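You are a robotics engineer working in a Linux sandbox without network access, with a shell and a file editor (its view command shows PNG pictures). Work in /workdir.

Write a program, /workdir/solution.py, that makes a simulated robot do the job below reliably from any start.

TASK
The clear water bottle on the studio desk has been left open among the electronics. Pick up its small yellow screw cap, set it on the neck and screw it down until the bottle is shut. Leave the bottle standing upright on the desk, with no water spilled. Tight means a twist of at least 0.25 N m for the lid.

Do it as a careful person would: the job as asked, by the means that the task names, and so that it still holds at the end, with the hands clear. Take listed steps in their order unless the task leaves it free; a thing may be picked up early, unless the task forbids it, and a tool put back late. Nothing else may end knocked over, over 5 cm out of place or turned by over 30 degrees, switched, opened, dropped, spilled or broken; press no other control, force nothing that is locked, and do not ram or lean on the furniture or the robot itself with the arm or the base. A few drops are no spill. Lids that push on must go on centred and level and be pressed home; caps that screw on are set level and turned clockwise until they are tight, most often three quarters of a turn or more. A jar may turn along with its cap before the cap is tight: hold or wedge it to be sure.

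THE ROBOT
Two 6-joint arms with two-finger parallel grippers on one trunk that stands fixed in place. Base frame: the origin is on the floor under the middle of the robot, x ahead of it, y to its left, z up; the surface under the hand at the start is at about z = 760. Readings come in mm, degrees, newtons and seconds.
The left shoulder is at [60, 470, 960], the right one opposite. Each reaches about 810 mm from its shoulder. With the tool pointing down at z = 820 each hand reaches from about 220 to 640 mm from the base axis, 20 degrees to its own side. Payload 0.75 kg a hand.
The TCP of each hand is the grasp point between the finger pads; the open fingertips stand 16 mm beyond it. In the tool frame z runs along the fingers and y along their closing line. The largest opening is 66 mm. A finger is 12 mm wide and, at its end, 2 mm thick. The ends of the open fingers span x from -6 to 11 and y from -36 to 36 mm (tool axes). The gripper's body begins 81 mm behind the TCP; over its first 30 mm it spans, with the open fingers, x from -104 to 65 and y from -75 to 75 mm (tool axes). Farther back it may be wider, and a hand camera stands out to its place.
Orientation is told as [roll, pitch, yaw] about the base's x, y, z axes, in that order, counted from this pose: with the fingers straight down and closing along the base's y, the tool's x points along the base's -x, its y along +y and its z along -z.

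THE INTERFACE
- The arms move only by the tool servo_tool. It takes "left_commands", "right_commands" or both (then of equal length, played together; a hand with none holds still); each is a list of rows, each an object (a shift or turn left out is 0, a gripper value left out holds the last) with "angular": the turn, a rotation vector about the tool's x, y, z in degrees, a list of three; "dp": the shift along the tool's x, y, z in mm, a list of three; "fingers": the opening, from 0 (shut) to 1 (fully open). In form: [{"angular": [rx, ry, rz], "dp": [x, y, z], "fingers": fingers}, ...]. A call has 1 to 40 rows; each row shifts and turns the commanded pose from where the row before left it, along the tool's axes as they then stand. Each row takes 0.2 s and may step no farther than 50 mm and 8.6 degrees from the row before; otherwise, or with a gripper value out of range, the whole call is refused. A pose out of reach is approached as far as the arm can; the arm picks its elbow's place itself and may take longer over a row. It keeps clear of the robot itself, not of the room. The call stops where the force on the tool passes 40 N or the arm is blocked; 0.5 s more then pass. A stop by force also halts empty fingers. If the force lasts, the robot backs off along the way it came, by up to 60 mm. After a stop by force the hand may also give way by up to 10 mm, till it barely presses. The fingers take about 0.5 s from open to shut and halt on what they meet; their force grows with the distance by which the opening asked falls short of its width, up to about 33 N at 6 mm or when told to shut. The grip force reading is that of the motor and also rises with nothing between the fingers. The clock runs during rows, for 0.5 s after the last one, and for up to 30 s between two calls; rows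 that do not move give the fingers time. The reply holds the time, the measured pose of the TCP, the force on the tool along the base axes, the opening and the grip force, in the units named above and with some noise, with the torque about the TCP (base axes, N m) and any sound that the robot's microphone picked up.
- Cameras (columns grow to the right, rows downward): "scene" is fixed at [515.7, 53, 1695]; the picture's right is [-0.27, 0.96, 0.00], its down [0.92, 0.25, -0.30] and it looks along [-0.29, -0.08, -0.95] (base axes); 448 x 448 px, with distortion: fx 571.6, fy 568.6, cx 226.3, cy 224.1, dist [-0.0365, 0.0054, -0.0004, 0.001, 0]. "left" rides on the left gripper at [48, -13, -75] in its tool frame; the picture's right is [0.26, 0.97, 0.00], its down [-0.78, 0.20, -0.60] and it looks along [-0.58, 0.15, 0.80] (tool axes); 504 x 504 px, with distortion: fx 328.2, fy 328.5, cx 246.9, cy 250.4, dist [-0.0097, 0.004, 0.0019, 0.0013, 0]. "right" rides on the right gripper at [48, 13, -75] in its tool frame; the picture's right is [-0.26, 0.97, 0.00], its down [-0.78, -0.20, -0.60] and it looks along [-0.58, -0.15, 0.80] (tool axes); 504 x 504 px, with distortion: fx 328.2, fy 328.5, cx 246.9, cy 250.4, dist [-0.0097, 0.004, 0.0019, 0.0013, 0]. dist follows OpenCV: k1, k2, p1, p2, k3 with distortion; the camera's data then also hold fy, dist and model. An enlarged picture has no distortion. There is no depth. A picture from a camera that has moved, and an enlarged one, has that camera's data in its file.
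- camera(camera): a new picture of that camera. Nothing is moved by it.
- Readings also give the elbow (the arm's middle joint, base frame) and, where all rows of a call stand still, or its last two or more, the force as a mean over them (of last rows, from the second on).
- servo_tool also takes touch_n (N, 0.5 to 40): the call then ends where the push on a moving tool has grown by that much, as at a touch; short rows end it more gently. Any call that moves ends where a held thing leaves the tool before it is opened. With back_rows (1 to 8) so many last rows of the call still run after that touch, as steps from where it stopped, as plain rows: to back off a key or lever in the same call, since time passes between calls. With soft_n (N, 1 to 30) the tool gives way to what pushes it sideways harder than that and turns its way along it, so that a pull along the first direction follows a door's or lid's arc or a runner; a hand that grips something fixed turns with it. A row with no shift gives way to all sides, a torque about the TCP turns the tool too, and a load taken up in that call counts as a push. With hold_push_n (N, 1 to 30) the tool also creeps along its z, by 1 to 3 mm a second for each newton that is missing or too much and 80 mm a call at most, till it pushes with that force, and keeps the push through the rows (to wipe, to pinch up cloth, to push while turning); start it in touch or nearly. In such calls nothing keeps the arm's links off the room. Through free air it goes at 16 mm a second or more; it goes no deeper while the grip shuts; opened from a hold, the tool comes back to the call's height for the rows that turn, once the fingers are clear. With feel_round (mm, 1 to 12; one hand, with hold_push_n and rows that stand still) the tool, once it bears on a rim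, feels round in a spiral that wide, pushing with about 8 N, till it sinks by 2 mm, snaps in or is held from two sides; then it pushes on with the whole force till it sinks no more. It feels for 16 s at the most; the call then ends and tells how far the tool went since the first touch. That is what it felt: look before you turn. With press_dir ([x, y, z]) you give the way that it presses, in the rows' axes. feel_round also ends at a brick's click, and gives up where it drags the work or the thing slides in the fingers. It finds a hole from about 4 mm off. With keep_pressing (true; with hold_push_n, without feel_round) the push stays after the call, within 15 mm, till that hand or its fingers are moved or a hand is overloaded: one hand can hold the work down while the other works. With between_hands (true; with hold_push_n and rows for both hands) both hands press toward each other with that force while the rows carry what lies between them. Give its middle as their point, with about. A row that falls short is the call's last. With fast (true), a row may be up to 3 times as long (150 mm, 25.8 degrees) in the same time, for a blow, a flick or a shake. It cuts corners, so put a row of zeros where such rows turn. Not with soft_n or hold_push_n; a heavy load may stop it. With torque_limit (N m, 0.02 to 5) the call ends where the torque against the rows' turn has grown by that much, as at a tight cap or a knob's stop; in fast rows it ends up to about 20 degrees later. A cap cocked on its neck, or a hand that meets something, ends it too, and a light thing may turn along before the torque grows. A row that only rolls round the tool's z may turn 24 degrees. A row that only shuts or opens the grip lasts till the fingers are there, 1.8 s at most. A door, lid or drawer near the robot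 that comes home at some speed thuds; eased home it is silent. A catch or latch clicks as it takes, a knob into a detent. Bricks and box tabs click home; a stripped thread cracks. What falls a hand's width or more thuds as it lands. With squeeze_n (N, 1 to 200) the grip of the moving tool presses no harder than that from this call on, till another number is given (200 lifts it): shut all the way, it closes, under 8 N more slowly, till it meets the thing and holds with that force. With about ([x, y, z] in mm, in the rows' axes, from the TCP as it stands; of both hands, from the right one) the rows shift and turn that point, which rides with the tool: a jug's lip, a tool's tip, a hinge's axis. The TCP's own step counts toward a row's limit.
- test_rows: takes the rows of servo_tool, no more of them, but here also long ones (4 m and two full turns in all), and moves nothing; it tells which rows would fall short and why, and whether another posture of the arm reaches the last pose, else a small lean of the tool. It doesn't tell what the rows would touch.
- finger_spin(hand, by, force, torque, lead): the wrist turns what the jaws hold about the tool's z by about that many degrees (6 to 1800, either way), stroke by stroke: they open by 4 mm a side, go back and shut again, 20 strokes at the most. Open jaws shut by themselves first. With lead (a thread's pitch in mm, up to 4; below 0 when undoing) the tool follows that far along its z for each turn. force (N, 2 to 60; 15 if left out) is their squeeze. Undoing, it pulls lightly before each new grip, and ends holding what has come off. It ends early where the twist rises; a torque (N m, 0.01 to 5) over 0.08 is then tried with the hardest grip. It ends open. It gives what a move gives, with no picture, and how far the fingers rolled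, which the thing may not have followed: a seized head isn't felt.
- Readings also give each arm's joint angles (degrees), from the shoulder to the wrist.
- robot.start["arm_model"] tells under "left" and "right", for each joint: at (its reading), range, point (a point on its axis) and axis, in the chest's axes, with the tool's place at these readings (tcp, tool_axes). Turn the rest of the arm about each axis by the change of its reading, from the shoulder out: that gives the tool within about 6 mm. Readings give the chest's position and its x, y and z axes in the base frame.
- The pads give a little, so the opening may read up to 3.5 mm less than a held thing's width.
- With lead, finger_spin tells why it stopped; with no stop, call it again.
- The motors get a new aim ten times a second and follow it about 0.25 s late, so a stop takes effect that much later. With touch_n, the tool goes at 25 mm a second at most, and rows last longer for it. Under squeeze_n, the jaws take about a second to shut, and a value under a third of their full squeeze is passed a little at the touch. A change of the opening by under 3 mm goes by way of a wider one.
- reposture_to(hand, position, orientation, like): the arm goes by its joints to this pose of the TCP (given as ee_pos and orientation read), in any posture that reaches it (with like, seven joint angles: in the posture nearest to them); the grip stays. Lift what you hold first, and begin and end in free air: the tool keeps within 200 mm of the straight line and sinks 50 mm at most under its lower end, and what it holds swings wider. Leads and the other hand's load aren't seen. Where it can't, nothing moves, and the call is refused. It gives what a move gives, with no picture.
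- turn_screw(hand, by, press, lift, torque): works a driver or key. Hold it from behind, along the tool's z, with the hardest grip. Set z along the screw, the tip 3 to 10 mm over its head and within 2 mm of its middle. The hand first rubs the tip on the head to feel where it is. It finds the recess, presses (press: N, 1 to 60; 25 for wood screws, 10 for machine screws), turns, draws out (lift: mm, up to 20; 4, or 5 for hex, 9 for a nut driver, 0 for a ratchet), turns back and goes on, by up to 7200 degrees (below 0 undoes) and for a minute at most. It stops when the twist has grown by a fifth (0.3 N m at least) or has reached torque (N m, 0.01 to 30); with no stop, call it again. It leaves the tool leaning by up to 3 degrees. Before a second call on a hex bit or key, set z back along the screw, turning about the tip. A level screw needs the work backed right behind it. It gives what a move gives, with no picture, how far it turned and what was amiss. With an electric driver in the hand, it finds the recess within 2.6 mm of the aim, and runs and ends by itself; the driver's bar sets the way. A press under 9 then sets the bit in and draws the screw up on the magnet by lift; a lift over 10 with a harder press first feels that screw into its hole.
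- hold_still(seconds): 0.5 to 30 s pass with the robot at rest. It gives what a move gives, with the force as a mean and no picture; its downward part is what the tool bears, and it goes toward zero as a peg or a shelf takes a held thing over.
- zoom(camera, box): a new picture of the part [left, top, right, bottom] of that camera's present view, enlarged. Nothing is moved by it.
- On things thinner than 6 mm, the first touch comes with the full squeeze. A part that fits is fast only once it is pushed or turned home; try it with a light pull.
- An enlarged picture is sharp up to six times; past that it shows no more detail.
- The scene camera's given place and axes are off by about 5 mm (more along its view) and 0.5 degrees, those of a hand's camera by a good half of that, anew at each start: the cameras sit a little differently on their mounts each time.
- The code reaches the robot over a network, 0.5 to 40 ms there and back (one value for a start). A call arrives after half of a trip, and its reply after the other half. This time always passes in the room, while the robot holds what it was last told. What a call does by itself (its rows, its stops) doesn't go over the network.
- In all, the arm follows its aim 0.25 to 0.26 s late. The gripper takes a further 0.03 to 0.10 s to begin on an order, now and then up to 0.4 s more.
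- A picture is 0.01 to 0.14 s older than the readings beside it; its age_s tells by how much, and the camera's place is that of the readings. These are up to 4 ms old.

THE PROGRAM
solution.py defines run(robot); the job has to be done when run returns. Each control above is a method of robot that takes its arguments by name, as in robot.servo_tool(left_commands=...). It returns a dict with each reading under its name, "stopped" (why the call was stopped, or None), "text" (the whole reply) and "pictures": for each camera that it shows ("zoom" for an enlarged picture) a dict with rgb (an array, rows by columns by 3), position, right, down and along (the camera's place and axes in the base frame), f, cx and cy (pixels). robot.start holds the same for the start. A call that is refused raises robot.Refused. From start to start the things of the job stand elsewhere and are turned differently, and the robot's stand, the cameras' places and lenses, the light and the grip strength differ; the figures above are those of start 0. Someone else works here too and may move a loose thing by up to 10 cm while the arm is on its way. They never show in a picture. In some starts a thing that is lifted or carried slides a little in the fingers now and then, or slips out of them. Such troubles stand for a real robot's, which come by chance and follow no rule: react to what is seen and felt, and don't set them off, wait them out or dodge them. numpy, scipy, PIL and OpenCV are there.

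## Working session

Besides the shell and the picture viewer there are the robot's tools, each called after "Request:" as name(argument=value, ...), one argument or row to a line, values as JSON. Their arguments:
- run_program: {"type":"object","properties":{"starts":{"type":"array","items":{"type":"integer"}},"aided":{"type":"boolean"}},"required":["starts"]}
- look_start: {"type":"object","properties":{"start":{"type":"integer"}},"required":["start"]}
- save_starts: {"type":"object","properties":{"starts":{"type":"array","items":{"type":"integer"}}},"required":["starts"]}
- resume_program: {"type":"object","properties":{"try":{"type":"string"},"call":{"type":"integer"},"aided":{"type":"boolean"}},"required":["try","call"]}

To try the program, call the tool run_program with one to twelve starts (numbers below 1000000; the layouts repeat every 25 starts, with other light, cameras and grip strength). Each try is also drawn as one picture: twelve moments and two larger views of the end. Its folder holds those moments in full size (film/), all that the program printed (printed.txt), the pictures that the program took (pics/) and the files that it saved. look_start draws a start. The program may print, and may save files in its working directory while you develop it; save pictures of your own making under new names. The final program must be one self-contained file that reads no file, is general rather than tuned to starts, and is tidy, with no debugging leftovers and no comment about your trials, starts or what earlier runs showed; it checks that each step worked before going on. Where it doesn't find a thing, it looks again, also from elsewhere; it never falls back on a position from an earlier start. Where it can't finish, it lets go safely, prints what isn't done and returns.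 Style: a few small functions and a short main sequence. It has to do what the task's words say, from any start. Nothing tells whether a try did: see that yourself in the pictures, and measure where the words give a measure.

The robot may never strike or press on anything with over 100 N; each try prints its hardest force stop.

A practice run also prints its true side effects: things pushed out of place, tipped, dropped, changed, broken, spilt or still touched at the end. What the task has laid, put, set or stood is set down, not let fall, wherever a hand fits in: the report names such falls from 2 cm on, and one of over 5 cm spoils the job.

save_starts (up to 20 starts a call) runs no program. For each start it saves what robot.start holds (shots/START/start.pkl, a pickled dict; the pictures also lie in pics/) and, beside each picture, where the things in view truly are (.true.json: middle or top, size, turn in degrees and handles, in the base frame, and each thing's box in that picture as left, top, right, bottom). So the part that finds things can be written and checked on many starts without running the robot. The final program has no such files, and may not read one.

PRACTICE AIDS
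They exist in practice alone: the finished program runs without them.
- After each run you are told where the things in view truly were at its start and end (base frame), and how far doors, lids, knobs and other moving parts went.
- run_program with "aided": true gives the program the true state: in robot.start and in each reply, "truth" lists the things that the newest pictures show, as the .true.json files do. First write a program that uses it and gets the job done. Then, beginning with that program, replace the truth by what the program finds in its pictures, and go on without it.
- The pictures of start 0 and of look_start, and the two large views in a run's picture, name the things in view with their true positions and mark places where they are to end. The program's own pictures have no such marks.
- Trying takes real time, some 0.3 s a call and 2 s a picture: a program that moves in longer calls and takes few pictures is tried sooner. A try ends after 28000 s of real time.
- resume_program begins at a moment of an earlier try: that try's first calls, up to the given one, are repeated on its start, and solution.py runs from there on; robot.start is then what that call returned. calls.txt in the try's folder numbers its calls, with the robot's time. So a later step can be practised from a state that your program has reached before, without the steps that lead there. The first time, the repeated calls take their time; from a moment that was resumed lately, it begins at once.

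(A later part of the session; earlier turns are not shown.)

View /tmp/m108.png

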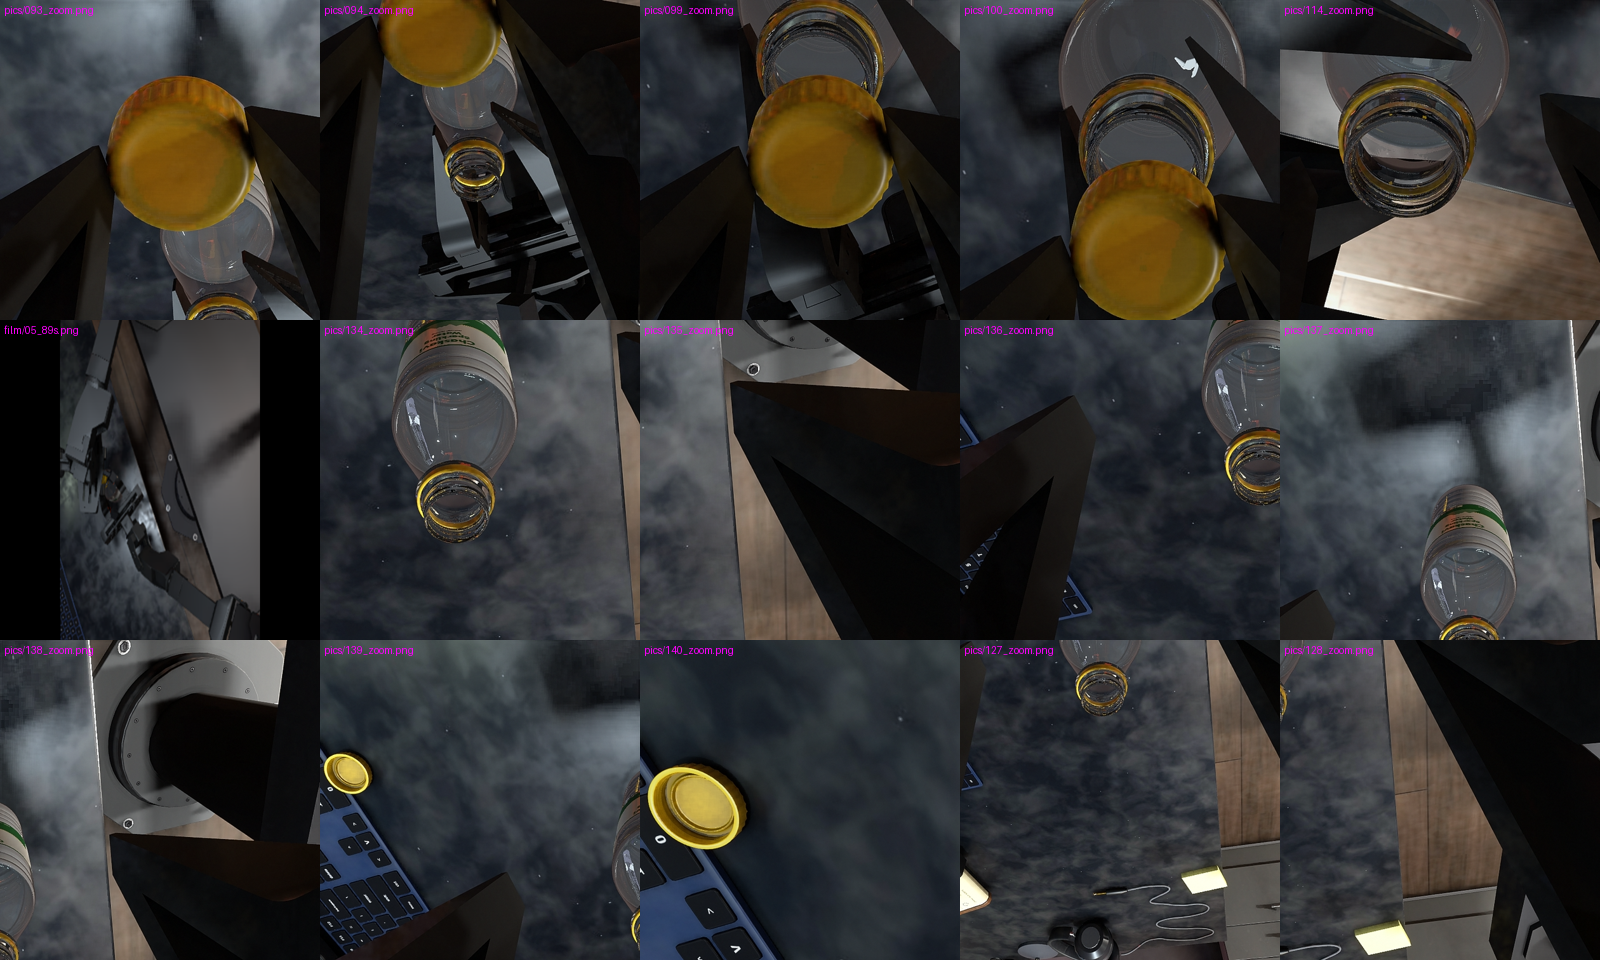

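```bash
cd /workdir; cp solution.py dev/final_v1.py; cat dev/mk.sh; cat dev/proxy.py; sh dev/mk.sh; cat dev/sm.py; cat dev/tl.py
```

```text
cd /workdir; cat dev/p1_vision.py dev/p2_hand.py ${1:-dev/p3_task.py} dev/proxy.py > solution.py; python3 -c "import ast;ast.parse(open('solution.py').read())"


# ---- development logging only ----
import pickle as _pk, sys as _sys, traceback as _tb
np.set_printoptions(precision=1, suppress=True, linewidth=220)
_LOG = []; _NOTES = []; _FITS = []; _LAST = {}
def note(*a):
    _NOTES.append('[%d t%.0f] ' % (len(_LOG) - 1, _LAST.get('time', 0)) + ' '.join(('%.2f' % x if isinstance(x, float) else str(x)) for x in a))
def _truth():
    return ' '.join('%s(%d %d %d t%s y%d f%d)' % (n[:1], *t['centre'], t['tilt'], t['yaw'], t['foot_top_z'][0]) for n, t in _LAST.get('things', {}).items())
class _Proxy:
    def __init__(s, robot):
        s._r = robot; s.start = robot.start; s.Refused = robot.Refused; _LOG.append(('start', {}, robot.start))
    def __getattr__(s, name):
        f = getattr(s._r, name)
        def call(**k):
            r = f(**k); _LOG.append((name, k, r))
            if 'time' in r: _LAST['time'] = r['time']
            if 'truth' in r: _LAST['things'] = {t['name']: t for t in r['truth'] if t['name'] in ('lid', 'water bottle')}
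            if 'time' in r:
                extra = [l[:260] for l in r['text'].split('\n') if not l.startswith(('time', 'left_', 'right_', 'chest', 'right joints', 'left joints', 'stops so far', 'head pan'))]
                if extra: note('   TEXT', name, extra)
            return r
        return call
_fit = fit; _TRY = []
def fit(*a, **k):
    f = _fit(*a, **k); _TRY.append((f, a)); return f
_search = search; _C = [0]
def search(*a, **k):
    r = _search(*a, **k); _C[0] = float(r[1]); return r
_look = Hand.look
def _l(self, shape, guess, spread, **k):
    del _TRY[:]
    r = _look(self, shape, guess, spread, **k); by = _sys._getframe(1).f_code.co_name
    if by == 'see': by = _sys._getframe(2).f_code.co_name
    if _TRY:
        f, a = max(_TRY, key=lambda t: t[0].share)
        _FITS.append(dict(call=len(_LOG) - 1, pic=a[0], shape=shape.name, guess=guess, spread=spread, centre=f.centre, axis=f.axis, share=f.share, k=k, by=by))
        note(' ', by, self.side[0], shape.name[0], r, 'tool', self.to_tool(f.centre if r is None else r), *(['tilt', np.degrees(f.axis[:2]), 'skew', turn_between(np.eye(3), self.skew)] if k.get('level') else []), 'c', _C[0], 'sh', [int(100 * t[0].share) for t in _TRY], '|', _truth())
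    else: note(' ', by, self.side[0], shape.name[0], 'NOTHING at', guess, _C[0], '|', _truth())
    return r
Hand.look = _l
_settle = Hand.settle
def _s(self, p, R, *a, **k):
    n = len(_LOG); ok = _settle(self, p, R, *a, **k)
    note('  settle', self.side, ok, len(_LOG) - n, 'err', (p - self.position) @ R, turn_between(self.rotation, R), 'at', self.position, 'q', self.joints); return ok
Hand.settle = _s
_grip = Hand.grip
def _g(self, *a, **k):
    w = _grip(self, *a, **k); note('  grip', self.side, a, k, w, 'force', _LOG[-1][2][self.side + '_gripper_force']); return w
Hand.grip = _g
_run = run
def run(robot):
    try:
        _run(_Proxy(robot))
    except BaseException:
        note(_tb.format_exc()); print(_tb.format_exc().strip().split('\n')[-1])
    finally:
        _pk.dump(_LOG, open('calls.pkl', 'wb')); _pk.dump(_FITS, open('fits.pkl', 'wb')); open('notes.txt', 'w').write('\n'.join(_NOTES) + '\n')
import sys,re,glob
for d in sorted(glob.glob(f'/workdir/runs/{sys.argv[1]}_start*'),key=lambda d:int(d.split('start')[-1])):
    L=open(d+'/notes.txt').read().split('\n')
    g=[l.split()[-1] for l in L if 'grip right (0,)' in l][:1]+[l.split()[-1] for l in L if 'grip left (0,)' in l][:1]
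    tw=[l.split() for l in L if re.search(r'\] turn ',l)]
    print('==',d.split('/')[-1],'grip',g,'turned',tw[-1][3] if tw else None,'twists',' '.join(t[4] for t in tw), L[-2][:14])
    for l in L:
        if re.search(r'TROUBLE|Trouble|Error|Refused|NOTHING| None |settle \w+ False|TEXT|seated',l) and 'torque grew' not in l and 'head pan' not in l and ' find ' not in l: print('    ',l[:int(sys.argv[2]) if len(sys.argv)>2 else 200])
import pickle,sys,numpy as np
np.set_printoptions(precision=1, suppress=True, linewidth=200)
log=pickle.load(open(sys.argv[1]+'/calls.pkl','rb'))
side=sys.argv[2]
a=int(sys.argv[3]) if len(sys.argv)>3 else 0; b=int(sys.argv[4]) if len(sys.argv)>4 else 9999
o='left' if side=='right' else 'right'
for i,(n,k,r) in enumerate(log):
    if not a<=i<=b: continue
    if side+'_ee_pos' in r:
        rows=k.get(side+'_commands',[])
        if not rows and n=='servo_tool': continue
        print(i,len(rows),','.join(x[:4] for x in k if 'commands' not in x),np.array(r[side+'_ee_pos']),np.delete(r[side+'_joint angles'],2),'w',r[side+'_width'],'F',np.array(r[side+'_force']).round().astype(int),'Tz',r[side+'_wrist_torque'][2],'ow',r[o+'_width'],(r['stopped'] or '')[:75])
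    elif 'truth' in r: print(i,' '.join('%s(%d %d %d t%s y%d f%d)' % (t['name'][:1], *t['centre'], t['tilt'], t['yaw'], t['foot_top_z'][0]) for t in r['truth'] if t['name'] in ('lid','water bottle')))
```

Request:
run_program(
  starts=[108],
  aided=true,
)

```text
start 108: the program ran to its end; ended at 148 s after 134 calls; force stops 0; side effects: none; picture: runs/024_start108/film.png
truly, at the start (base frame, mm): water bottle middle [367.0, 44.0, 866.0], turned -7.0 degrees; lid middle [440.0, -120.0, 766.0], turned -90.0 degrees
truly, at the end (base frame, mm): water bottle middle [411.0, -112.0, 866.0], turned -18.0 degrees; lid middle [411.0, -112.0, 970.0], turned -1.0 degrees; keypad zero key middle [688.0, -192.0, 767.0], slid to -0.0 (shut 0.0, open 1.0); keypad full-stop key middle [688.0, -219.0, 767.0], slid to -0.0 (shut 0.0, open 1.0); keypad enter key middle [688.0, -238.0, 767.0], slid to -0.0 (shut 0.0, open 1.0); right arrow key middle [687.0, -160.0, 767.0], slid to -0.0 (shut 0.0, open 1.0); down arrow key middle [687.0, -142.0, 767.0], slid to -0.0 (shut 0.0, open 1.0); left arrow key middle [687.0, -124.0, 767.0], slid to -0.0 (shut 0.0, open 1.0); space bar middle [685.0, 26.0, 767.0], slid to -0.0 (shut 0.0, open 1.0); keypad two key middle [706.0, -201.0, 767.0], slid to -0.0 (shut 0.0, open 1.0); keypad one key middle [706.0, -183.0, 767.0], slid to -0.0 (shut 0.0, open 1.0); second control key middle [686.0, -97.0, 767.0], slid to -0.0 (shut 0.0, open 1.0); up arrow key middle [705.0, -142.0, 767.0], slid to -0.0 (shut 0.0, open 1.0); second alt key middle [686.0, -49.0, 767.0], slid to -0.0 (shut 0.0, open 1.0); alt key middle [683.0, 101.0, 767.0], slid to -0.0 (shut 0.0, open 1.0); menu key middle [686.0, -72.0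, 767.0], slid to -0.0 (shut 0.0, open 1.0)
truly, parts that move: keypad zero key slides from 0 (shut) to 1 (open) mm: -0 at the start, -0 to -0 on the way, -0 at the end; right arrow key slides from 0 (shut) to 1 (open) mm: -0 at the start, -0 to -0 on the way, -0 at the end; keypad full-stop key slides from 0 (shut) to 1 (open) mm: -0 at the start, -0 to -0 on the way, -0 at the end; down arrow key slides from 0 (shut) to 1 (open) mm: -0 at the start, -0 to -0 on the way, -0 at the end; keypad enter key slides from 0 (shut) to 1 (open) mm: -0 at the start, -0 to -0 on the way, -0 at the end; left arrow key slides from 0 (shut) to 1 (open) mm: -0 at the start, -0 to -0 on the way, -0 at the end; second control key slides from 0 (shut) to 1 (open) mm: -0 at the start, -0 to -0 on the way, -0 at the end; keypad one key slides from 0 (shut) to 1 (open) mm: -0 at the start, -0 to -0 on the way, -0 at the end
The bottle is shut and stands upright; the last twist read 0.47 N m.
```

```bash
cd /workdir; cat > dev/probe_state.py <<'EOF'
def run(robot):
    print(robot.start["text"])
    for cam in ("left", "right"):
        r = robot.camera(camera=cam)
        for t in r.get("truth", []):
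            if t["name"] in ("lid", "water bottle"):
                print(cam, t["name"], t["centre"], t["tilt"], t["yaw"])
    robot.zoom(camera="left", box=[120, 60, 380, 320])
EOF
cp dev/probe_state.py solution.py; python3 dev/tl.py runs/024_start108 right 78 108; grep -n "touch\|seated\|held_cap\|lower_cap" runs/024_start108/notes.txt | cut -c1-220
```

```text
83 w(417 -109 866 t0 y-10 f760) l(406 -319 789 t2 y-88 f782)
88 8  [ 409.1 -319.3 1017.3] [ 21.6   5.3  91.7   3.3  84.4 -69.3] w 29.6 F [ 0  0 -8] Tz 0.02 ow 32.9 
89 4  [ 408.1 -219.6 1032.9] [ 34.3  12.8  78.5   3.   87.5 -56. ] w 29.6 F [-15 -10  -8] Tz 0.0 ow 32.9 
90 w(419 -109 867 t0 y-10 f760) l(410 -221 1022 t1 y-89 f1016)
91 w(419 -109 867 t0 y-10 f760) l(410 -221 1022 t1 y-89 f1016)
92 4  [ 420.  -101.  1021.6] [ 44.7  32.6  49.7   2.6  95.9 -45.2] w 29.6 F [-19 -19 -11] Tz 0.03 ow 32.9 
93 2  [ 422.   -96.3 1015.4] [ 45.   32.7  50.6   2.3  93.8 -44.5] w 29.6 F [4 3 7] Tz 0.08 ow 32.9 
94 1  [ 420.9  -97.6 1008.7] [ 45.1  33.   51.5   2.1  93.6 -44.6] w 29.6 F [4 5 6] Tz -0.02 ow 32.9 
95 w(419 -109 867 t0 y-10 f760) l(423 -99 998 t0 y-89 f991)
96 w(419 -109 867 t0 y-10 f760) l(423 -99 997 t0 y-89 f990)
97 3 hold,pres [ 416.5 -102.5  990.3] [ 45.   32.1  56.4   2.1  90.9 -45.3] w 29.6 F [19 21 10] Tz 0.0 ow 33.3 
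98 3 hold,pres [ 416.2 -106.1  990.5] [ 44.6  30.2  59.7   2.7  88.1 -45.7] w 29.6 F [17 20 11] Tz 0.01 ow 33.3 
99 3 hold,pres [ 417.8 -108.7  990.4] [ 44.4  30.2  59.7   2.1  88.4 -45.7] w 29.6 F [5 5 4] Tz 0.03 ow 33.3 
100 3 hold,pres [ 419.4 -107.1  990.3] [ 44.4  30.2  59.8   2.1  87.7 -45.6] w 29.6 F [ 8  8 10] Tz 0.02 ow 33.3 
101 3 hold,pres [ 419.3 -107.   990.2] [ 44.4  30.2  59.8   2.2  87.6 -45.6] w 29.6 F [12 10 12] Tz -0.02 ow 33.3 
102 3 hold,pres [ 416.6 -107.9  988.4] [ 44.6  30.5  59.5   2.2  88.7 -45.5] w 29.6 F [-2 -2  3] Tz 0.02 ow 33.3 
103 3 hold,pres [ 417.9 -106.1  983.7] [ 44.5  30.7  60.    2.3  87.6 -45.4] w 29.6 F [ 6  7 11] Tz 0.07 ow 32.9 
104 3 hold,pres [ 418.1 -106.   983.7] [ 44.5  30.6  60.3   2.3  87.3 -45.4] w 29.6 F [12 12 14] Tz -0.01 ow 32.5 
105 3 hold,pres [ 417.8 -106.3  983.7] [ 44.6  30.6  60.3   2.3  87.4 -45.6] w 29.6 F [-5 -5  0] Tz -0.09 ow 32.5 
106 3 hold,pres [ 418.1 -106.1  983.6] [ 44.6  30.5  60.5   2.2  87.  -45.6] w 29.6 F [12 13 18] Tz -0.03 ow 32.5 
107 25 hold,torq,abou [ 418.  -107.7  982.3] [44.6 30.1 61.5  2.  86.2 73.7] w 29.6 F [-14 -14  -5] Tz 0.05 ow 32.4 
108 15 hold,pres [ 416.8 -108.4  982.8] [44.6 31.  59.8  2.1 88.4 73.9] w 29.6 F [-18 -19 -14] Tz 0.02 ow 32.5 
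18:[41 t40]   held_cap r c [ 429.  -124.4  776.8] tool [0.3 0.1 9.4] c 0.65 sh [70, 70, 70] | w(367 44 866 t0 y-7 f760) l(431 -127 775 t3 y-89 f768)
42:[90 t84]   held_cap r c [ 408.  -219.3 1023.7] tool [-0.3  0.   9.2] c 0.78 sh [76, 76, 76] | w(419 -109 867 t0 y-10 f760) l(410 -221 1022 t1 y-89 f1016)
45:[95 t89]   held_cap r c [420.9 -97.3 999.4] tool [-0.3  0.   9.3] c 0.80 sh [77, 78, 77] | w(419 -109 867 t0 y-10 f760) l(423 -99 998 t0 y-89 f991)
46:[96 t89]   lower_cap r b [ 417.9 -106.3  959.8] tool [ 8.7  3.2 48.8] c 0.66 sh [79, 79, 87] | w(419 -109 867 t0 y-10 f760) l(423 -99 997 t0 y-89 f990)
47:[106 t101] touch [ 0.3  0.5 14.5] [ 418.1 -106.1  983.6]
48:[108 t110] seated [-2.2 -4.8 16.9] pulled [-1.4 -0.9  0.5] 29.60
```

Request:
resume_program(
  try="023_start108",
  call=91,
  aided=true,
)

```text
start 108: the program ran to its end; ended at 83 s after 3 calls; force stops 0; side effects: water is still touched; water/cap is still touched; picture: runs/025_start108/film.png
truly, at the start (base frame, mm): water bottle middle [367.0, 44.0, 866.0], turned -7.0 degrees; lid middle [440.0, -120.0, 766.0], turned -90.0 degrees
truly, at the end (base frame, mm): water bottle middle [416.0, -114.0, 867.0], turned -6.0 degrees; lid middle [416.0, -114.0, 979.0], turned -95.0 degrees; second control key middle [686.0, -97.0, 767.0], slid to -0.0 (shut 0.0, open 1.0); menu key middle [686.0, -72.0, 767.0], slid to -0.0 (shut 0.0, open 1.0); second alt key middle [686.0, -49.0, 767.0], slid to -0.0 (shut 0.0, open 1.0); second shift key middle [704.0, -85.0, 767.0], slid to -0.0 (shut 0.0, open 1.0); slash key middle [704.0, -51.0, 767.0], slid to -0.0 (shut 0.0, open 1.0); full-stop key middle [704.0, -33.0, 767.0], slid to -0.0 (shut 0.0, open 1.0);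 space bar middle [685.0, 26.0, 767.0], slid to -0.0 (shut 0.0, open 1.0); comma key middle [703.0, -14.0, 767.0], slid to -0.0 (shut 0.0, open 1.0); letter m key middle [703.0, 4.0, 767.0], slid to -0.0 (shut 0.0, open 1.0); semicolon key middle [722.0, -41.0, 768.0], slid to -0.0 (shut 0.0, open 1.0); letter n key middle [703.0, 22.0, 767.0], slid to -0.0 (shut 0.0, open 1.0); letter l key middle [722.0, -23.0, 768.0], slid to -0.0 (shut 0.0, open 1.0); letter k key middle [721.0, -5.0, 768.0], slid to -0.0 (shut 0.0, open 1.0); letter b key middle [703.0, 40.0, 767.0], slid to -0.0 (shut 0.0, open 1.0)
truly, parts that move: keypad zero key slides from 0 (shut) to 1 (open) mm: -0 at the start, -0 to -0 on the way, -0 at the end; right arrow key slides from 0 (shut) to 1 (open) mm: -0 at the start, -0 to -0 on the way, -0 at the end; keypad full-stop key slides from 0 (shut) to 1 (open) mm: -0 at the start, -0 to -0 on the way, -0 at the end; down arrow key slides from 0 (shut) to 1 (open) mm: -0 at the start, -0 to -0 on the way, -0 at the end; keypad enter key slides from 0 (shut) to 1 (open) mm: -0 at the start, -0 to -0 on the way, -0 at the end; left arrow key slides from 0 (shut) to 1 (open) mm: -0 at the start, -0 to -0 on the way, -0 at the end; second control key slides from 0 (shut) to 1 (open) mm: -0 at the start, -0 to -0 on the way, -0 at the end; keypad one key slides from 0 (shut) to 1 (open) mm: -0 at the start, -0 to -0 on the way, -0 at the end
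time: 83.1
left_ee_pos: [419.6, -106.5, 945.0]
left_orientation: [-8.1, 84.7, 96.1]
left_force: [-2.9, 0.7, 2.2]
left_mean force: [-1.72, -0.19, 2.35]
left_wrist_torque: [-0.17, -0.02, -0.16]
left_width: 32.4
left_gripper_force: 31.3
left_joint angles: [51.0, 43.3, 0.0, 82.1, -42.8, -37.8, -147.0]
left_elbow: [220.9, 278.1, 1135.0]
right_ee_pos: [414.2, -109.9, 1000.5]
right_orientation: [0.3, -3.6, 90.2]
right_force: [14.6, 20.0, 13.9]
right_mean force: [12.94, 18.96, 13.01]
right_wrist_torque: [-0.08, 0.35, -0.04]
right_width: 30.1
right_gripper_force: 32.1
right_joint angles: [44.4, 28.9, 0.0, 60.0, 2.7, 88.9, -45.8]
right_elbow: [204.4, -332.0, 1196.7]
right joints allow a turn about the tool's z of: [220.0, -130.0]
chest position: [-0.0, 0.0, 960.1]
chest axes: [[1.0, 0.0, 0.0001], [0.0, 1.0, 0.0], [-0.0001, 0.0, 1.0]]
left water bottle [416.0, -114.0, 867.0] 1 -6.0
left lid [416.0, -114.0, 979.0] 3 -95.0
right water bottle [416.0, -114.0, 867.0] 1 -6.0
right lid [416.0, -114.0, 979.0] 3 -95.0
```

Request:
resume_program(
  try="023_start108",
  call=92,
  aided=true,
)

```text
start 108: the program ran to its end; ended at 89 s after 3 calls; force stops 0; side effects: water is still touched; water/cap is still touched; picture: runs/026_start108/film.png
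truly, at the start (base frame, mm): water bottle middle [367.0, 44.0, 866.0], turned -7.0 degrees; lid middle [440.0, -120.0, 766.0], turned -90.0 degrees
truly, at the end (base frame, mm): water bottle middle [417.0, -113.0, 867.0], turned -6.0 degrees; lid middle [418.0, -114.0, 972.0], turned 143.0 degrees; second alt key middle [686.0, -49.0, 767.0], slid to -0.0 (shut 0.0, open 1.0); keypad full-stop key middle [688.0, -219.0, 767.0], slid to -0.0 (shut 0.0, open 1.0); keypad enter key middle [688.0, -238.0, 767.0], slid to -0.0 (shut 0.0, open 1.0); space bar middle [685.0, 26.0, 767.0], slid to -0.0 (shut 0.0, open 1.0); letter m key middle [703.0, 4.0, 767.0], slid to -0.0 (shut 0.0, open 1.0); keypad three key middle [706.0, -219.0, 767.0], slid to -0.0 (shut 0.0, open 1.0); letter n key middle [703.0, 22.0, 767.0], slid to -0.0 (shut 0.0, open 1.0); keypad tab key middle [706.0, -237.0, 767.0], slid to -0.0 (shut 0.0, open 1.0); letter b key middle [703.0, 40.0, 767.0], slid to -0.0 (shut 0.0, open 1.0); computer keyboard middle [731.0, -41.0, 765.0], turned -89.0 degrees; letter v key middle [702.0, 58.0, 767.0], slid to -0.0 (shut 0.0, open 1.0); keypad equals key middle [725.0, -237.0, 768.0], slid to -0.0 (shut 0.0, open 1.0); letter h key middle [721.0, 31.0, 768.0], slid to -0.0 (shut 0.0, open 1.0); alt key middle [683.0, 101.0, 767.0], slid to -0.0 (shut 0.0, open 1.0)
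truly, parts that move: second control key slides from 0 (shut) to 1 (open) mm: -0 at the start, -0 to -0 on the way, -0 at the end; menu key slides from 0 (shut) to 1 (open) mm: -0 at the start, -0 to -0 on the way, -0 at the end; second alt key slides from 0 (shut) to 1 (open) mm: -0 at the start, -0 to -0 on the way, -0 at the end; second shift key slides from 0 (shut) to 1 (open) mm: -0 at the start, -0 to -0 on the way, -0 at the end; slash key slides from 0 (shut) to 1 (open) mm: -0 at the start, -0 to -0 on the way, -0 at the end; full-stop key slides from 0 (shut) to 1 (open) mm: -0 at the start, -0 to -0 on the way, -0 at the end; space bar slides from 0 (shut) to 1 (open) mm: -0 at the start, -0 to -0 on the way, -0 at the end; comma key slides from 0 (shut) to 1 (open) mm: -0 at the start, -0 to -0 on the way, -0 at the end
time: 88.8
left_ee_pos: [421.8, -105.4, 945.1]
left_orientation: [-7.3, 84.7, 97.1]
left_force: [-2.7, 2.0, 2.8]
left_wrist_torque: [-0.07, 0.05, -0.07]
left_width: 32.5
left_gripper_force: 31.3
left_joint angles: [50.8, 43.4, 0.0, 82.1, -42.7, -37.8, -147.0]
left_elbow: [214.3, 275.9, 1136.8]
right_ee_pos: [415.7, -112.9, 993.0]
right_orientation: [3.0, 1.6, -29.5]
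right_force: [11.9, 15.5, 18.3]
right_wrist_torque: [-0.95, 0.55, 0.13]
right_width: 30.1
right_gripper_force: 32.2
right_joint angles: [44.2, 28.4, 0.0, 62.1, 2.4, 87.0, 73.6]
right_elbow: [200.0, -333.6, 1194.4]
right joints allow a turn about the tool's z of: [100.0, -250.0]
chest position: [-0.1, 0.0, 960.1]
chest axes: [[1.0, 0.0, 0.0002], [0.0, 1.0, 0.0], [-0.0002, 0.0, 1.0]]
left water bottle [417.0, -113.0, 867.0] 1 -6.0
left lid [418.0, -114.0, 972.0] 1 143.0
right water bottle [417.0, -113.0, 867.0] 1 -6.0
right lid [418.0, -114.0, 972.0] 1 143.0
```

Request:
resume_program(
  try="023_start108",
  call=93,
  aided=true,
)

```text
start 108: the program ran to its end; ended at 92 s after 3 calls; force stops 0; side effects: water is still touched; water/cap is still touched; picture: runs/027_start108/film.png
truly, at the start (base frame, mm): water bottle middle [367.0, 44.0, 866.0], turned -7.0 degrees; lid middle [440.0, -120.0, 766.0], turned -90.0 degrees
truly, at the end (base frame, mm): water bottle middle [415.0, -114.0, 867.0], turned -6.0 degrees; lid middle [416.0, -115.0, 972.0], turned 145.0 degrees; second alt key middle [686.0, -49.0, 767.0], slid to -0.0 (shut 0.0, open 1.0); keypad full-stop key middle [688.0, -219.0, 767.0], slid to -0.0 (shut 0.0, open 1.0); keypad enter key middle [688.0, -238.0, 767.0], slid to -0.0 (shut 0.0, open 1.0); space bar middle [685.0, 26.0, 767.0], slid to -0.0 (shut 0.0, open 1.0); letter m key middle [703.0, 4.0, 767.0], slid to -0.0 (shut 0.0, open 1.0); keypad tab key middle [706.0, -237.0, 767.0], slid to -0.0 (shut 0.0, open 1.0); letter n key middle [703.0, 22.0, 767.0], slid to -0.0 (shut 0.0, open 1.0); letter b key middle [703.0, 40.0, 767.0], slid to -0.0 (shut 0.0, open 1.0); computer keyboard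 middle [731.0, -41.0, 765.0], turned -89.0 degrees; keypad equals key middle [725.0, -237.0, 768.0], slid to -0.0 (shut 0.0, open 1.0); letter v key middle [702.0, 58.0, 767.0], slid to -0.0 (shut 0.0, open 1.0); letter h key middle [721.0, 31.0, 768.0], slid to -0.0 (shut 0.0, open 1.0); alt key middle [683.0, 101.0, 767.0], slid to -0.0 (shut 0.0, open 1.0); letter c key middle [702.0, 77.0, 767.0], slid to -0.0 (shut 0.0, open 1.0)
truly, parts that move: second control key slides from 0 (shut) to 1 (open) mm: -0 at the start, -0 to -0 on the way, -0 at the end; menu key slides from 0 (shut) to 1 (open) mm: -0 at the start, -0 to -0 on the way, -0 at the end; second alt key slides from 0 (shut) to 1 (open) mm: -0 at the start, -0 to -0 on the way, -0 at the end; second shift key slides from 0 (shut) to 1 (open) mm: -0 at the start, -0 to -0 on the way, -0 at the end; slash key slides from 0 (shut) to 1 (open) mm: -0 at the start, -0 to -0 on the way, -0 at the end; full-stop key slides from 0 (shut) to 1 (open) mm: -0 at the start, -0 to -0 on the way, -0 at the end; space bar slides from 0 (shut) to 1 (open) mm: -0 at the start, -0 to -0 on the way, -0 at the end; comma key slides from 0 (shut) to 1 (open) mm: -0 at the start, -0 to -0 on the way, -0 at the end
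time: 92.2
left_ee_pos: [420.1, -106.5, 945.6]
left_orientation: [-5.9, 84.8, 98.4]
left_force: [-3.1, 1.3, 2.9]
left_mean force: [-1.85, -0.04, 2.99]
left_wrist_torque: [0.01, 0.09, -0.05]
left_width: 32.3
left_gripper_force: 30.7
left_joint angles: [51.0, 43.3, 0.0, 82.0, -42.8, -37.8, -146.8]
left_elbow: [220.9, 278.1, 1135.0]
right_ee_pos: [416.1, -114.8, 993.6]
right_orientation: [2.0, 1.7, -30.2]
right_force: [-16.6, -14.3, -12.8]
right_mean force: [-16.44, -14.38, -11.51]
right_wrist_torque: [0.41, -0.5, 0.01]
right_width: 30.1
right_gripper_force: 32.1
right_joint angles: [44.1, 29.0, 0.0, 61.0, 2.2, 88.5, 74.2]
right_elbow: [205.4, -333.0, 1195.7]
right joints allow a turn about the tool's z of: [100.0, -250.0]
chest position: [0.1, 0.0, 960.1]
chest axes: [[1.0, 0.0, -0.0001], [0.0, 1.0, 0.0], [0.0001, 0.0, 1.0]]
left water bottle [415.0, -114.0, 867.0] 1 -6.0
left lid [416.0, -115.0, 972.0] 1 145.0
right water bottle [415.0, -114.0, 867.0] 1 -6.0
right lid [416.0, -115.0, 972.0] 1 145.0
```

```bash
cd /workdir; cp dev/final_v1.py solution.py; for f in runs/01[0-9]_start*/notes.txt runs/02[0-4]_start*/notes.txt; do [ -f $f ] && grep -H "touch \[\|seated\|left the\|lost\|slipped" $f | sed 's/runs\///; s/\/notes.txt//' | cut -c1-170; done | grep -v "^$" | awk -F: '{k=$1; $1=""; a[k]=a[k] " |" $0} END{for(k in a) print k, a[k]}' | sort | sed 's/  */ /g' | cut -c1-330 | tail -75
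```

```text
011_start7 | [59 t158] TEXT servo_tool ['stopped in row 1 (right hand) the held thing left the tool; the commanded pose is now the measured one']
012_start2 | raise Trouble(f"lost sight of the {what}") | <run_path>.Trouble lost sight of the bottle
012_start3 | raise Trouble(f"lost sight of the {what}") | <run_path>.Trouble lost sight of the bottle
014_start0 | [116 t117] touch [ 0.7 0. 17.4] [ 429. -113.6 985.2] | [117 t122] seated 119.70 [ 0.7 -1. 15.8] [ 427.7 -112.7 983.6] 0.11
014_start1 | [119 t112] touch [ 0.5 0.1 17.9] [357.8 -76.5 990.1] | [120 t117] seated 119.20 [ 1.5 -0.6 16.6] [358.8 -77.8 988.8] 0.07
014_start3 | [86 t86] touch [-0.6 -1. 16.9] [ 439.4 -138.8 989.9] | [87 t91] seated 119.30 [-0.3 -1.6 15.6] [ 439.2 -139.4 988.6] 0.06
015_start10 | [107 t98] touch [ 0.7 0.2 14.3] [ 423.7 -104.7 986.7] | [108 t103] seated 119.30 [ 1. -1.2 12.9] [ 425.3 -108.7 985.3] 0.07
015_start12 | [120 t102] touch [ 2.2 1.4 23.6] [ 413.7 -105.1 989. ] | [121 t109] seated 120.10 [ 4.1 -2.4 23.6] [ 412.7 -104.5 988.9] 0.12
015_start13 | [85 t74] TROUBLE the left hand lost sight of the bottle w(406 -108 866 t0 y-104 f760) l(407 -323 791 t3 y-90 f783) | [269 t192] touch [ 2.4 0.8 20. ] [405.7 -94.5 991.9] | [270 t198] seated 119.10 [ 4.1 -1. 13. ] [408.3 -98.3 984.9] 0.08
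015_start14 | [94 t85] touch [ 0.2 -1. 17. ] [ 402.1 -114.5 984.8] | [95 t90] seated 119.70 [ 1.1 -1.5 15.1] [ 402.4 -114.6 982.9] 0.11
015_start4 | [111 t98] touch [-0.1 0.3 13.4] [ 424.4 -108.6 989.6] | [112 t104] seated 119.60 [ 0.5 -0.4 11.9] [ 424.2 -109. 988.1] 0.08
015_start5 | [95 t85] TROUBLE the left hand lost sight of the bottle w(426 105 859 t8 y80 f748) l(409 -320 791 t2 y-90 f784)
015_start6 | [82 t76] touch [-0. -2.9 21.9] [ 419.1 -110.6 992.9] | [83 t81] seated 119.40 [-0.1 -2.1 14. ] [ 419. -110.8 985. ] 0.07
015_start8 | [109 t100] touch [ 1.8 2.2 21.7] [ 415.3 -106.1 993.3] | [110 t106] seated 119.50 [ 3.4 -0.7 15.3] [ 416.1 -108.3 986.9] 0.06
016_start12 | [160 t142] touch [ 0.5 0.1 16.1] [ 409.5 -104.4 989.4] | [162 t151] seated [ 0.9 -2.8 17.3] pulled [-2.1 -0.2 0.6] [-17.9, -20.6, -15.1] [417.0, -96.7, 938.9] [418.8, -95.3, 938.1]
016_start15 | [119 t111] touch [ 0.2 -0.1 14.5] [401.2 -98.7 986.1] | [121 t120] seated [-0. 0.1 16.6] pulled [-0.8 -0.5 0.4] [-7.4, -7.9, -5.6] [380.5, -106.0, 932.6] [382.0, -105.2, 932.4]
016_start17 | [92 t83] touch [ 0.8 -0.5 14.7] [ 423. -110.6 985.7] | [94 t92] seated [ 2.8 -3.9 15.9] pulled [-2.1 -0.4 0.7] [-15.1, -16.7, -12.9] [426.4, -107.5, 950.0] [428.4, -106.1, 949.4]
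016_start5 | [163 t151] touch [-0.2 -0.2 17.1] [ 414.7 -108.2 991.5] | [165 t160] seated [ 2.1 -4.6 15.8] pulled [-1.1 -0.4 0.3] [-10.4, -9.3, -11.3] [413.8, -106.6, 932.1] [415.1, -105.8, 931.2]
017_start16 | [135 t128] touch [ 0.7 -0.3 14.5] [ 425.3 -119.7 991.1] | [137 t137] seated [ 5.3 -1.4 15.3] pulled [-1.1 -0.9 0.6] 30.60
017_start18 | [87 t79] touch [ 0.4 0.4 14.8] [343.7 -51.1 988.5] | [89 t88] seated [ 4. -5.1 17.2] pulled [-0.5 -0.8 0.6] 30.40
017_start19 | [95 t85] touch [-0.4 -0.6 20.6] [ 452.7 -138.5 991.6] | [97 t94] seated [ 6.2 -0.3 16.2] pulled [-2. -1.3 0.9] 30.10
017_start20 | [118 t112] touch [ 0.4 0.1 16.6] [ 400.9 -110.2 984. ] | [120 t121] seated [-5.5 0.3 16.1] pulled [-2.4 -1.6 0.4] 30.00
017_start21 | [131 t122] touch [-0.2 -0.4 15.2] [ 407.2 -113.5 983.9] | [133 t131] seated [ 2.6 2.9 14.9] pulled [-1.1 -0.9 0.8] 30.70
017_start23 | [174 t158] touch [-0.1 -0.4 14.6] [ 413.4 -115.4 988.4] | [176 t168] seated [-1.8 -2.8 12.9] pulled [-1.4 -0.1 0.8] 30.60
017_start24 | [89 t80] touch [-0.5 -0.2 20.8] [ 396.4 -111. 994.5] | [91 t89] seated [-6.7 -6.6 17.3] pulled [-1.7 -1.1 0.5] 30.40
017_start27 | [114 t106] touch [ 0.4 0.1 15.8] [ 424.9 -104.7 986.7] | [116 t115] seated [10. -0.1 15.8] pulled [-0.9 -0.5 0.5] 30.30
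017_start32 | [95 t87] touch [-0.1 0.6 15.7] [ 443.3 -152.2 989.8] | [97 t96] seated [ 1.7 -3. 16.6] pulled [-1.6 -0.5 0.4] 30.50
017_start34 | [94 t86] touch [-0.1 0.4 16.7] [ 414.1 -106.3 982.7] | [96 t95] seated [ 2.5 0.5 18.8] pulled [-0.7 -0.1 0.1] 30.10
017_start36 | [41 t38] TEXT servo_tool ['stopped in row 1 (left hand) the held thing left the tool; the commanded pose is now the measured one']
017_start47 | [140 t126] touch [-0.2 0.2 13.8] [ 418.2 -113.2 986.6] | [142 t135] seated [-1.2 -3.1 14.2] pulled [-0.6 -0.3 0.4] 30.20
018_start25 | [155 t146] touch [-0.5 0.3 13.6] [ 420.7 -117. 982.9] | [157 t155] seated [ 4.5 -2.7 15.1] pulled [-0.7 -0.4 0.4] 30.20
018_start26 | [123 t111] touch [-0.2 -0.2 23.3] [350.1 -78.8 995. ] | [125 t120] seated [-9.7 -7.4 16. ] pulled [-1.6 -0.8 0.4] 30.40
018_start27 | [97 t93] touch [-0.9 -0.7 16.8] [ 426. -108.1 987.2] | [99 t102] seated [10.3 -0.9 18.3] pulled [-1.1 0.4 34.1] 30.60 | [107 t112] touch [ 0.4 -0.8 22.4] [ 429. -108. 992.2] | [110 t140] seated [16.3 2.4 18.4] pulled [ 2.6 -3. 38.4] 30.60 | [126 t159] touch [-1. -0.5 23. ] [ 428.3 -108.4 992.7] | [129 t186] seated 
018_start28 | [93 t86] touch [ 0.5 -0.4 20.7] [ 439.5 -137.5 991.7] | [95 t94] seated [ 1.8 -3.2 15.4] pulled [-1.4 -1. 0.5] 30.40
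018_start29 | [117 t108] touch [-0.7 -0.4 12.5] [ 423.6 -119.8 990.4] | [119 t117] seated [ 6.7 -7.7 16.3] pulled [-0.5 -1. 0.8] 30.50
018_start30 | [125 t114] touch [ 0. -0.1 21.7] [ 417.9 -114.3 992.7] | [127 t123] seated [ 1.8 -6.1 16. ] pulled [-1.9 -1.2 0.5] 30.60
018_start31 | [87 t84] touch [ 0.5 0.4 16.3] [ 418.5 -112.7 986.1] | [89 t92] seated [ 3.6 -3.2 14.6] pulled [-0.4 -0.1 0.3] 30.20
018_start33 | [100 t93] touch [ 0.2 -0.5 15.5] [ 414.2 -111. 988.6] | [102 t102] seated [-2.3 -5.3 15.9] pulled [-1.4 0.2 0.5] 30.30
018_start35 | [125 t116] touch [-0.7 -0.1 23.5] [ 426.7 -114.5 995.9] | [127 t126] seated [ 3.4 -3.9 15.4] pulled [-0.5 0. 0.2] 30.40
018_start36 | [88 t82] TEXT servo_tool ['stopped in row 1 (left hand) the held thing left the tool; the commanded pose is now the measured one'] | [153 t137] touch [ 0.5 0.5 17.3] [ 419.1 -110.7 991.2] | [155 t146] seated [ 4.5 -4.9 15.6] pulled [-0.2 -0.2 0.5] 30.40
018_start37 | [116 t107] touch [-0.2 0.2 16.2] [ 407.2 -103.8 984.5] | [118 t116] seated [-0.3 -2.1 16.9] pulled [-1.5 -0.5 0.9] 30.00
018_start47 | [154 t139] touch [ 0.6 -0.1 14.8] [ 421.9 -113.7 994.5] | [156 t148] seated [-0.6 -3.8 13.6] pulled [-1.5 -0.9 0.2] 30.30
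019_start53 | [198 t173] touch [ 0.3 0.9 17.5] [ 439.6 -135.4 987.3] | [200 t182] seated [ 3. -4.3 16.9] pulled [-0.6 -0.1 0.5] 30.60
019_start56 | [180 t156] touch [ 0.7 0.2 14.8] [ 417. -109.6 986.5] | [182 t165] seated [ 3. -5.5 16.9] pulled [-0.4 -0.2 0.3] 30.50
019_start58 | [117 t118] TEXT servo_tool ['stopped in row 2 (left hand) the held thing left the tool; the commanded pose is now the measured one'] | [152 t147] TEXT servo_tool ['stopped in row 1 (left hand) the held thing left the tool; the commanded pose is now the measured one'] | [242 t226] touch [ 0.3 0.6 13.7] [ 415.1 -115.
019_start62 | [129 t117] TEXT servo_tool ['stopped in row 1 (left hand) the held thing left the tool; the commanded pose is now the measured one'] | [198 t182] TEXT servo_tool ['stopped in row 3 (left hand) the held thing left the tool; the commanded pose is now the measured one'] | [358 t317] TEXT servo_tool ['heard thud', 'sto
019_start65 | [15 t16] TROUBLE the left hand lost sight of the bottle w(369 10 866 t0 y172 f760) l(390 -120 766 t0 y-90 f760) | [100 t102] TEXT servo_tool ['stopped in row 2 (left hand) the held thing left the tool; the commanded pose is now the measured one'] | [112 t114] TEXT servo_tool ['stopped in row 1 (left hand) the held 
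019_start67 | [93 t85] TROUBLE the right hand lost sight of the bottle w(481 -190 866 t0 y-28 f760) l(410 -222 1012 t1 y-90 f1005)
019_start69 | [23 t28] TROUBLE the right hand lost sight of the cap w(442 83 866 t0 y86 f760) l(490 -170 766 t0 y-90 f760) | [121 t128] touch [ 0.3 -0.7 20.7] [ 454.5 -139.3 989.5] | [123 t137] seated [ 5.6 1.2 15.4] pulled [-1.9 -1.2 0.8] 30.20
020_start78 | [121 t116] touch [-0.4 -0.4 14.7] [ 436.9 -137.6 983.3] | [123 t125] seated [ 1.6 -3.9 15.8] pulled [-0.9 -0.5 0.6] 30.30
020_start81 | [88 t84] touch [-0.4 1.4 22.1] [ 415.6 -110.4 989.2] | [90 t93] seated [ 5.5 -7.5 23. ] pulled [-0.5 -0.3 4.6] 30.40
020_start89 | [101 t92] touch [ 0.2 0.7 18.7] [ 403.8 -110.7 988.7] | [103 t102] seated [-3.3 -2.4 20.3] pulled [-3.3 1.5 36.7] 32.10 | [106 t107] TROUBLE the right hand lost sight of the cap w(403 -114 867 t0 y-119 f760) l(409 -108 999 t22 y-88 f985) | [260 t246] touch [ 0.1 -0.4 15. ] [ 411.5 -106.4 982.4] | [262 t255] seated 
020_start90 | [15 t15] TROUBLE the left hand lost sight of the bottle w(369 10 866 t0 y172 f760) l(390 -120 766 t0 y-90 f760) | [141 t136] touch [-0.1 0.2 16.9] [396.5 -98.5 985.3] | [143 t145] seated [ 0.2 -1. 18.1] pulled [-0.4 0.2 0.2] 30.00
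020_start92 | [113 t103] touch [ 0.6 -0.6 15.2] [ 419.2 -109.8 982.5] | [115 t112] seated [ 2.2 -4.5 17.4] pulled [-1.3 -0.5 0.4] 30.10
021_start81 | [97 t92] touch [-0.7 -0.4 53.4] [ 420. -112.1 1020.5] | [116 t108] TROUBLE the right hand lost sight of the capped neck w(418 -110 867 t0 y-148 f760)
021_start89 | [92 t86] touch [-0.1 0.4 16.3] [ 399.7 -112. 983.5] | [94 t95] seated [-5.9 -1.2 16.7] pulled [-0.8 0.3 31.6] 30.00 | [109 t113] touch [ 0.9 0.1 15.3] [ 400.1 -113.1 982.1] | [112 t139] seated [-1. 2.3 13.1] pulled [-0.8 0.5 0.3] 29.90
021_start90 | [118 t107] touch [ 0.5 -0.5 16.5] [400.9 -99.6 982.8] | [120 t117] seated [ 0.7 -1.5 19. ] pulled [-0.8 0.3 29.6] 29.90 | [132 t132] touch [-0.8 0.1 15.4] [399.7 -97.5 982.6] | [135 t157] seated [ 3.4 1.2 16.6] pulled [0.4 0.2 0.1] 29.90
021_start92 | [98 t92] touch [ 0.6 -0.7 16.9] [ 421.1 -114.1 984.8] | [100 t101] seated [ 1.3 -5.2 15.9] pulled [-1.4 -0.7 0.3] 30.30
024_start108 | [106 t101] touch [ 0.3 0.5 14.5] [ 418.1 -106.1 983.6] | [108 t110] seated [-2.2 -4.8 16.9] pulled [-1.4 -0.9 0.5] 29.60
```

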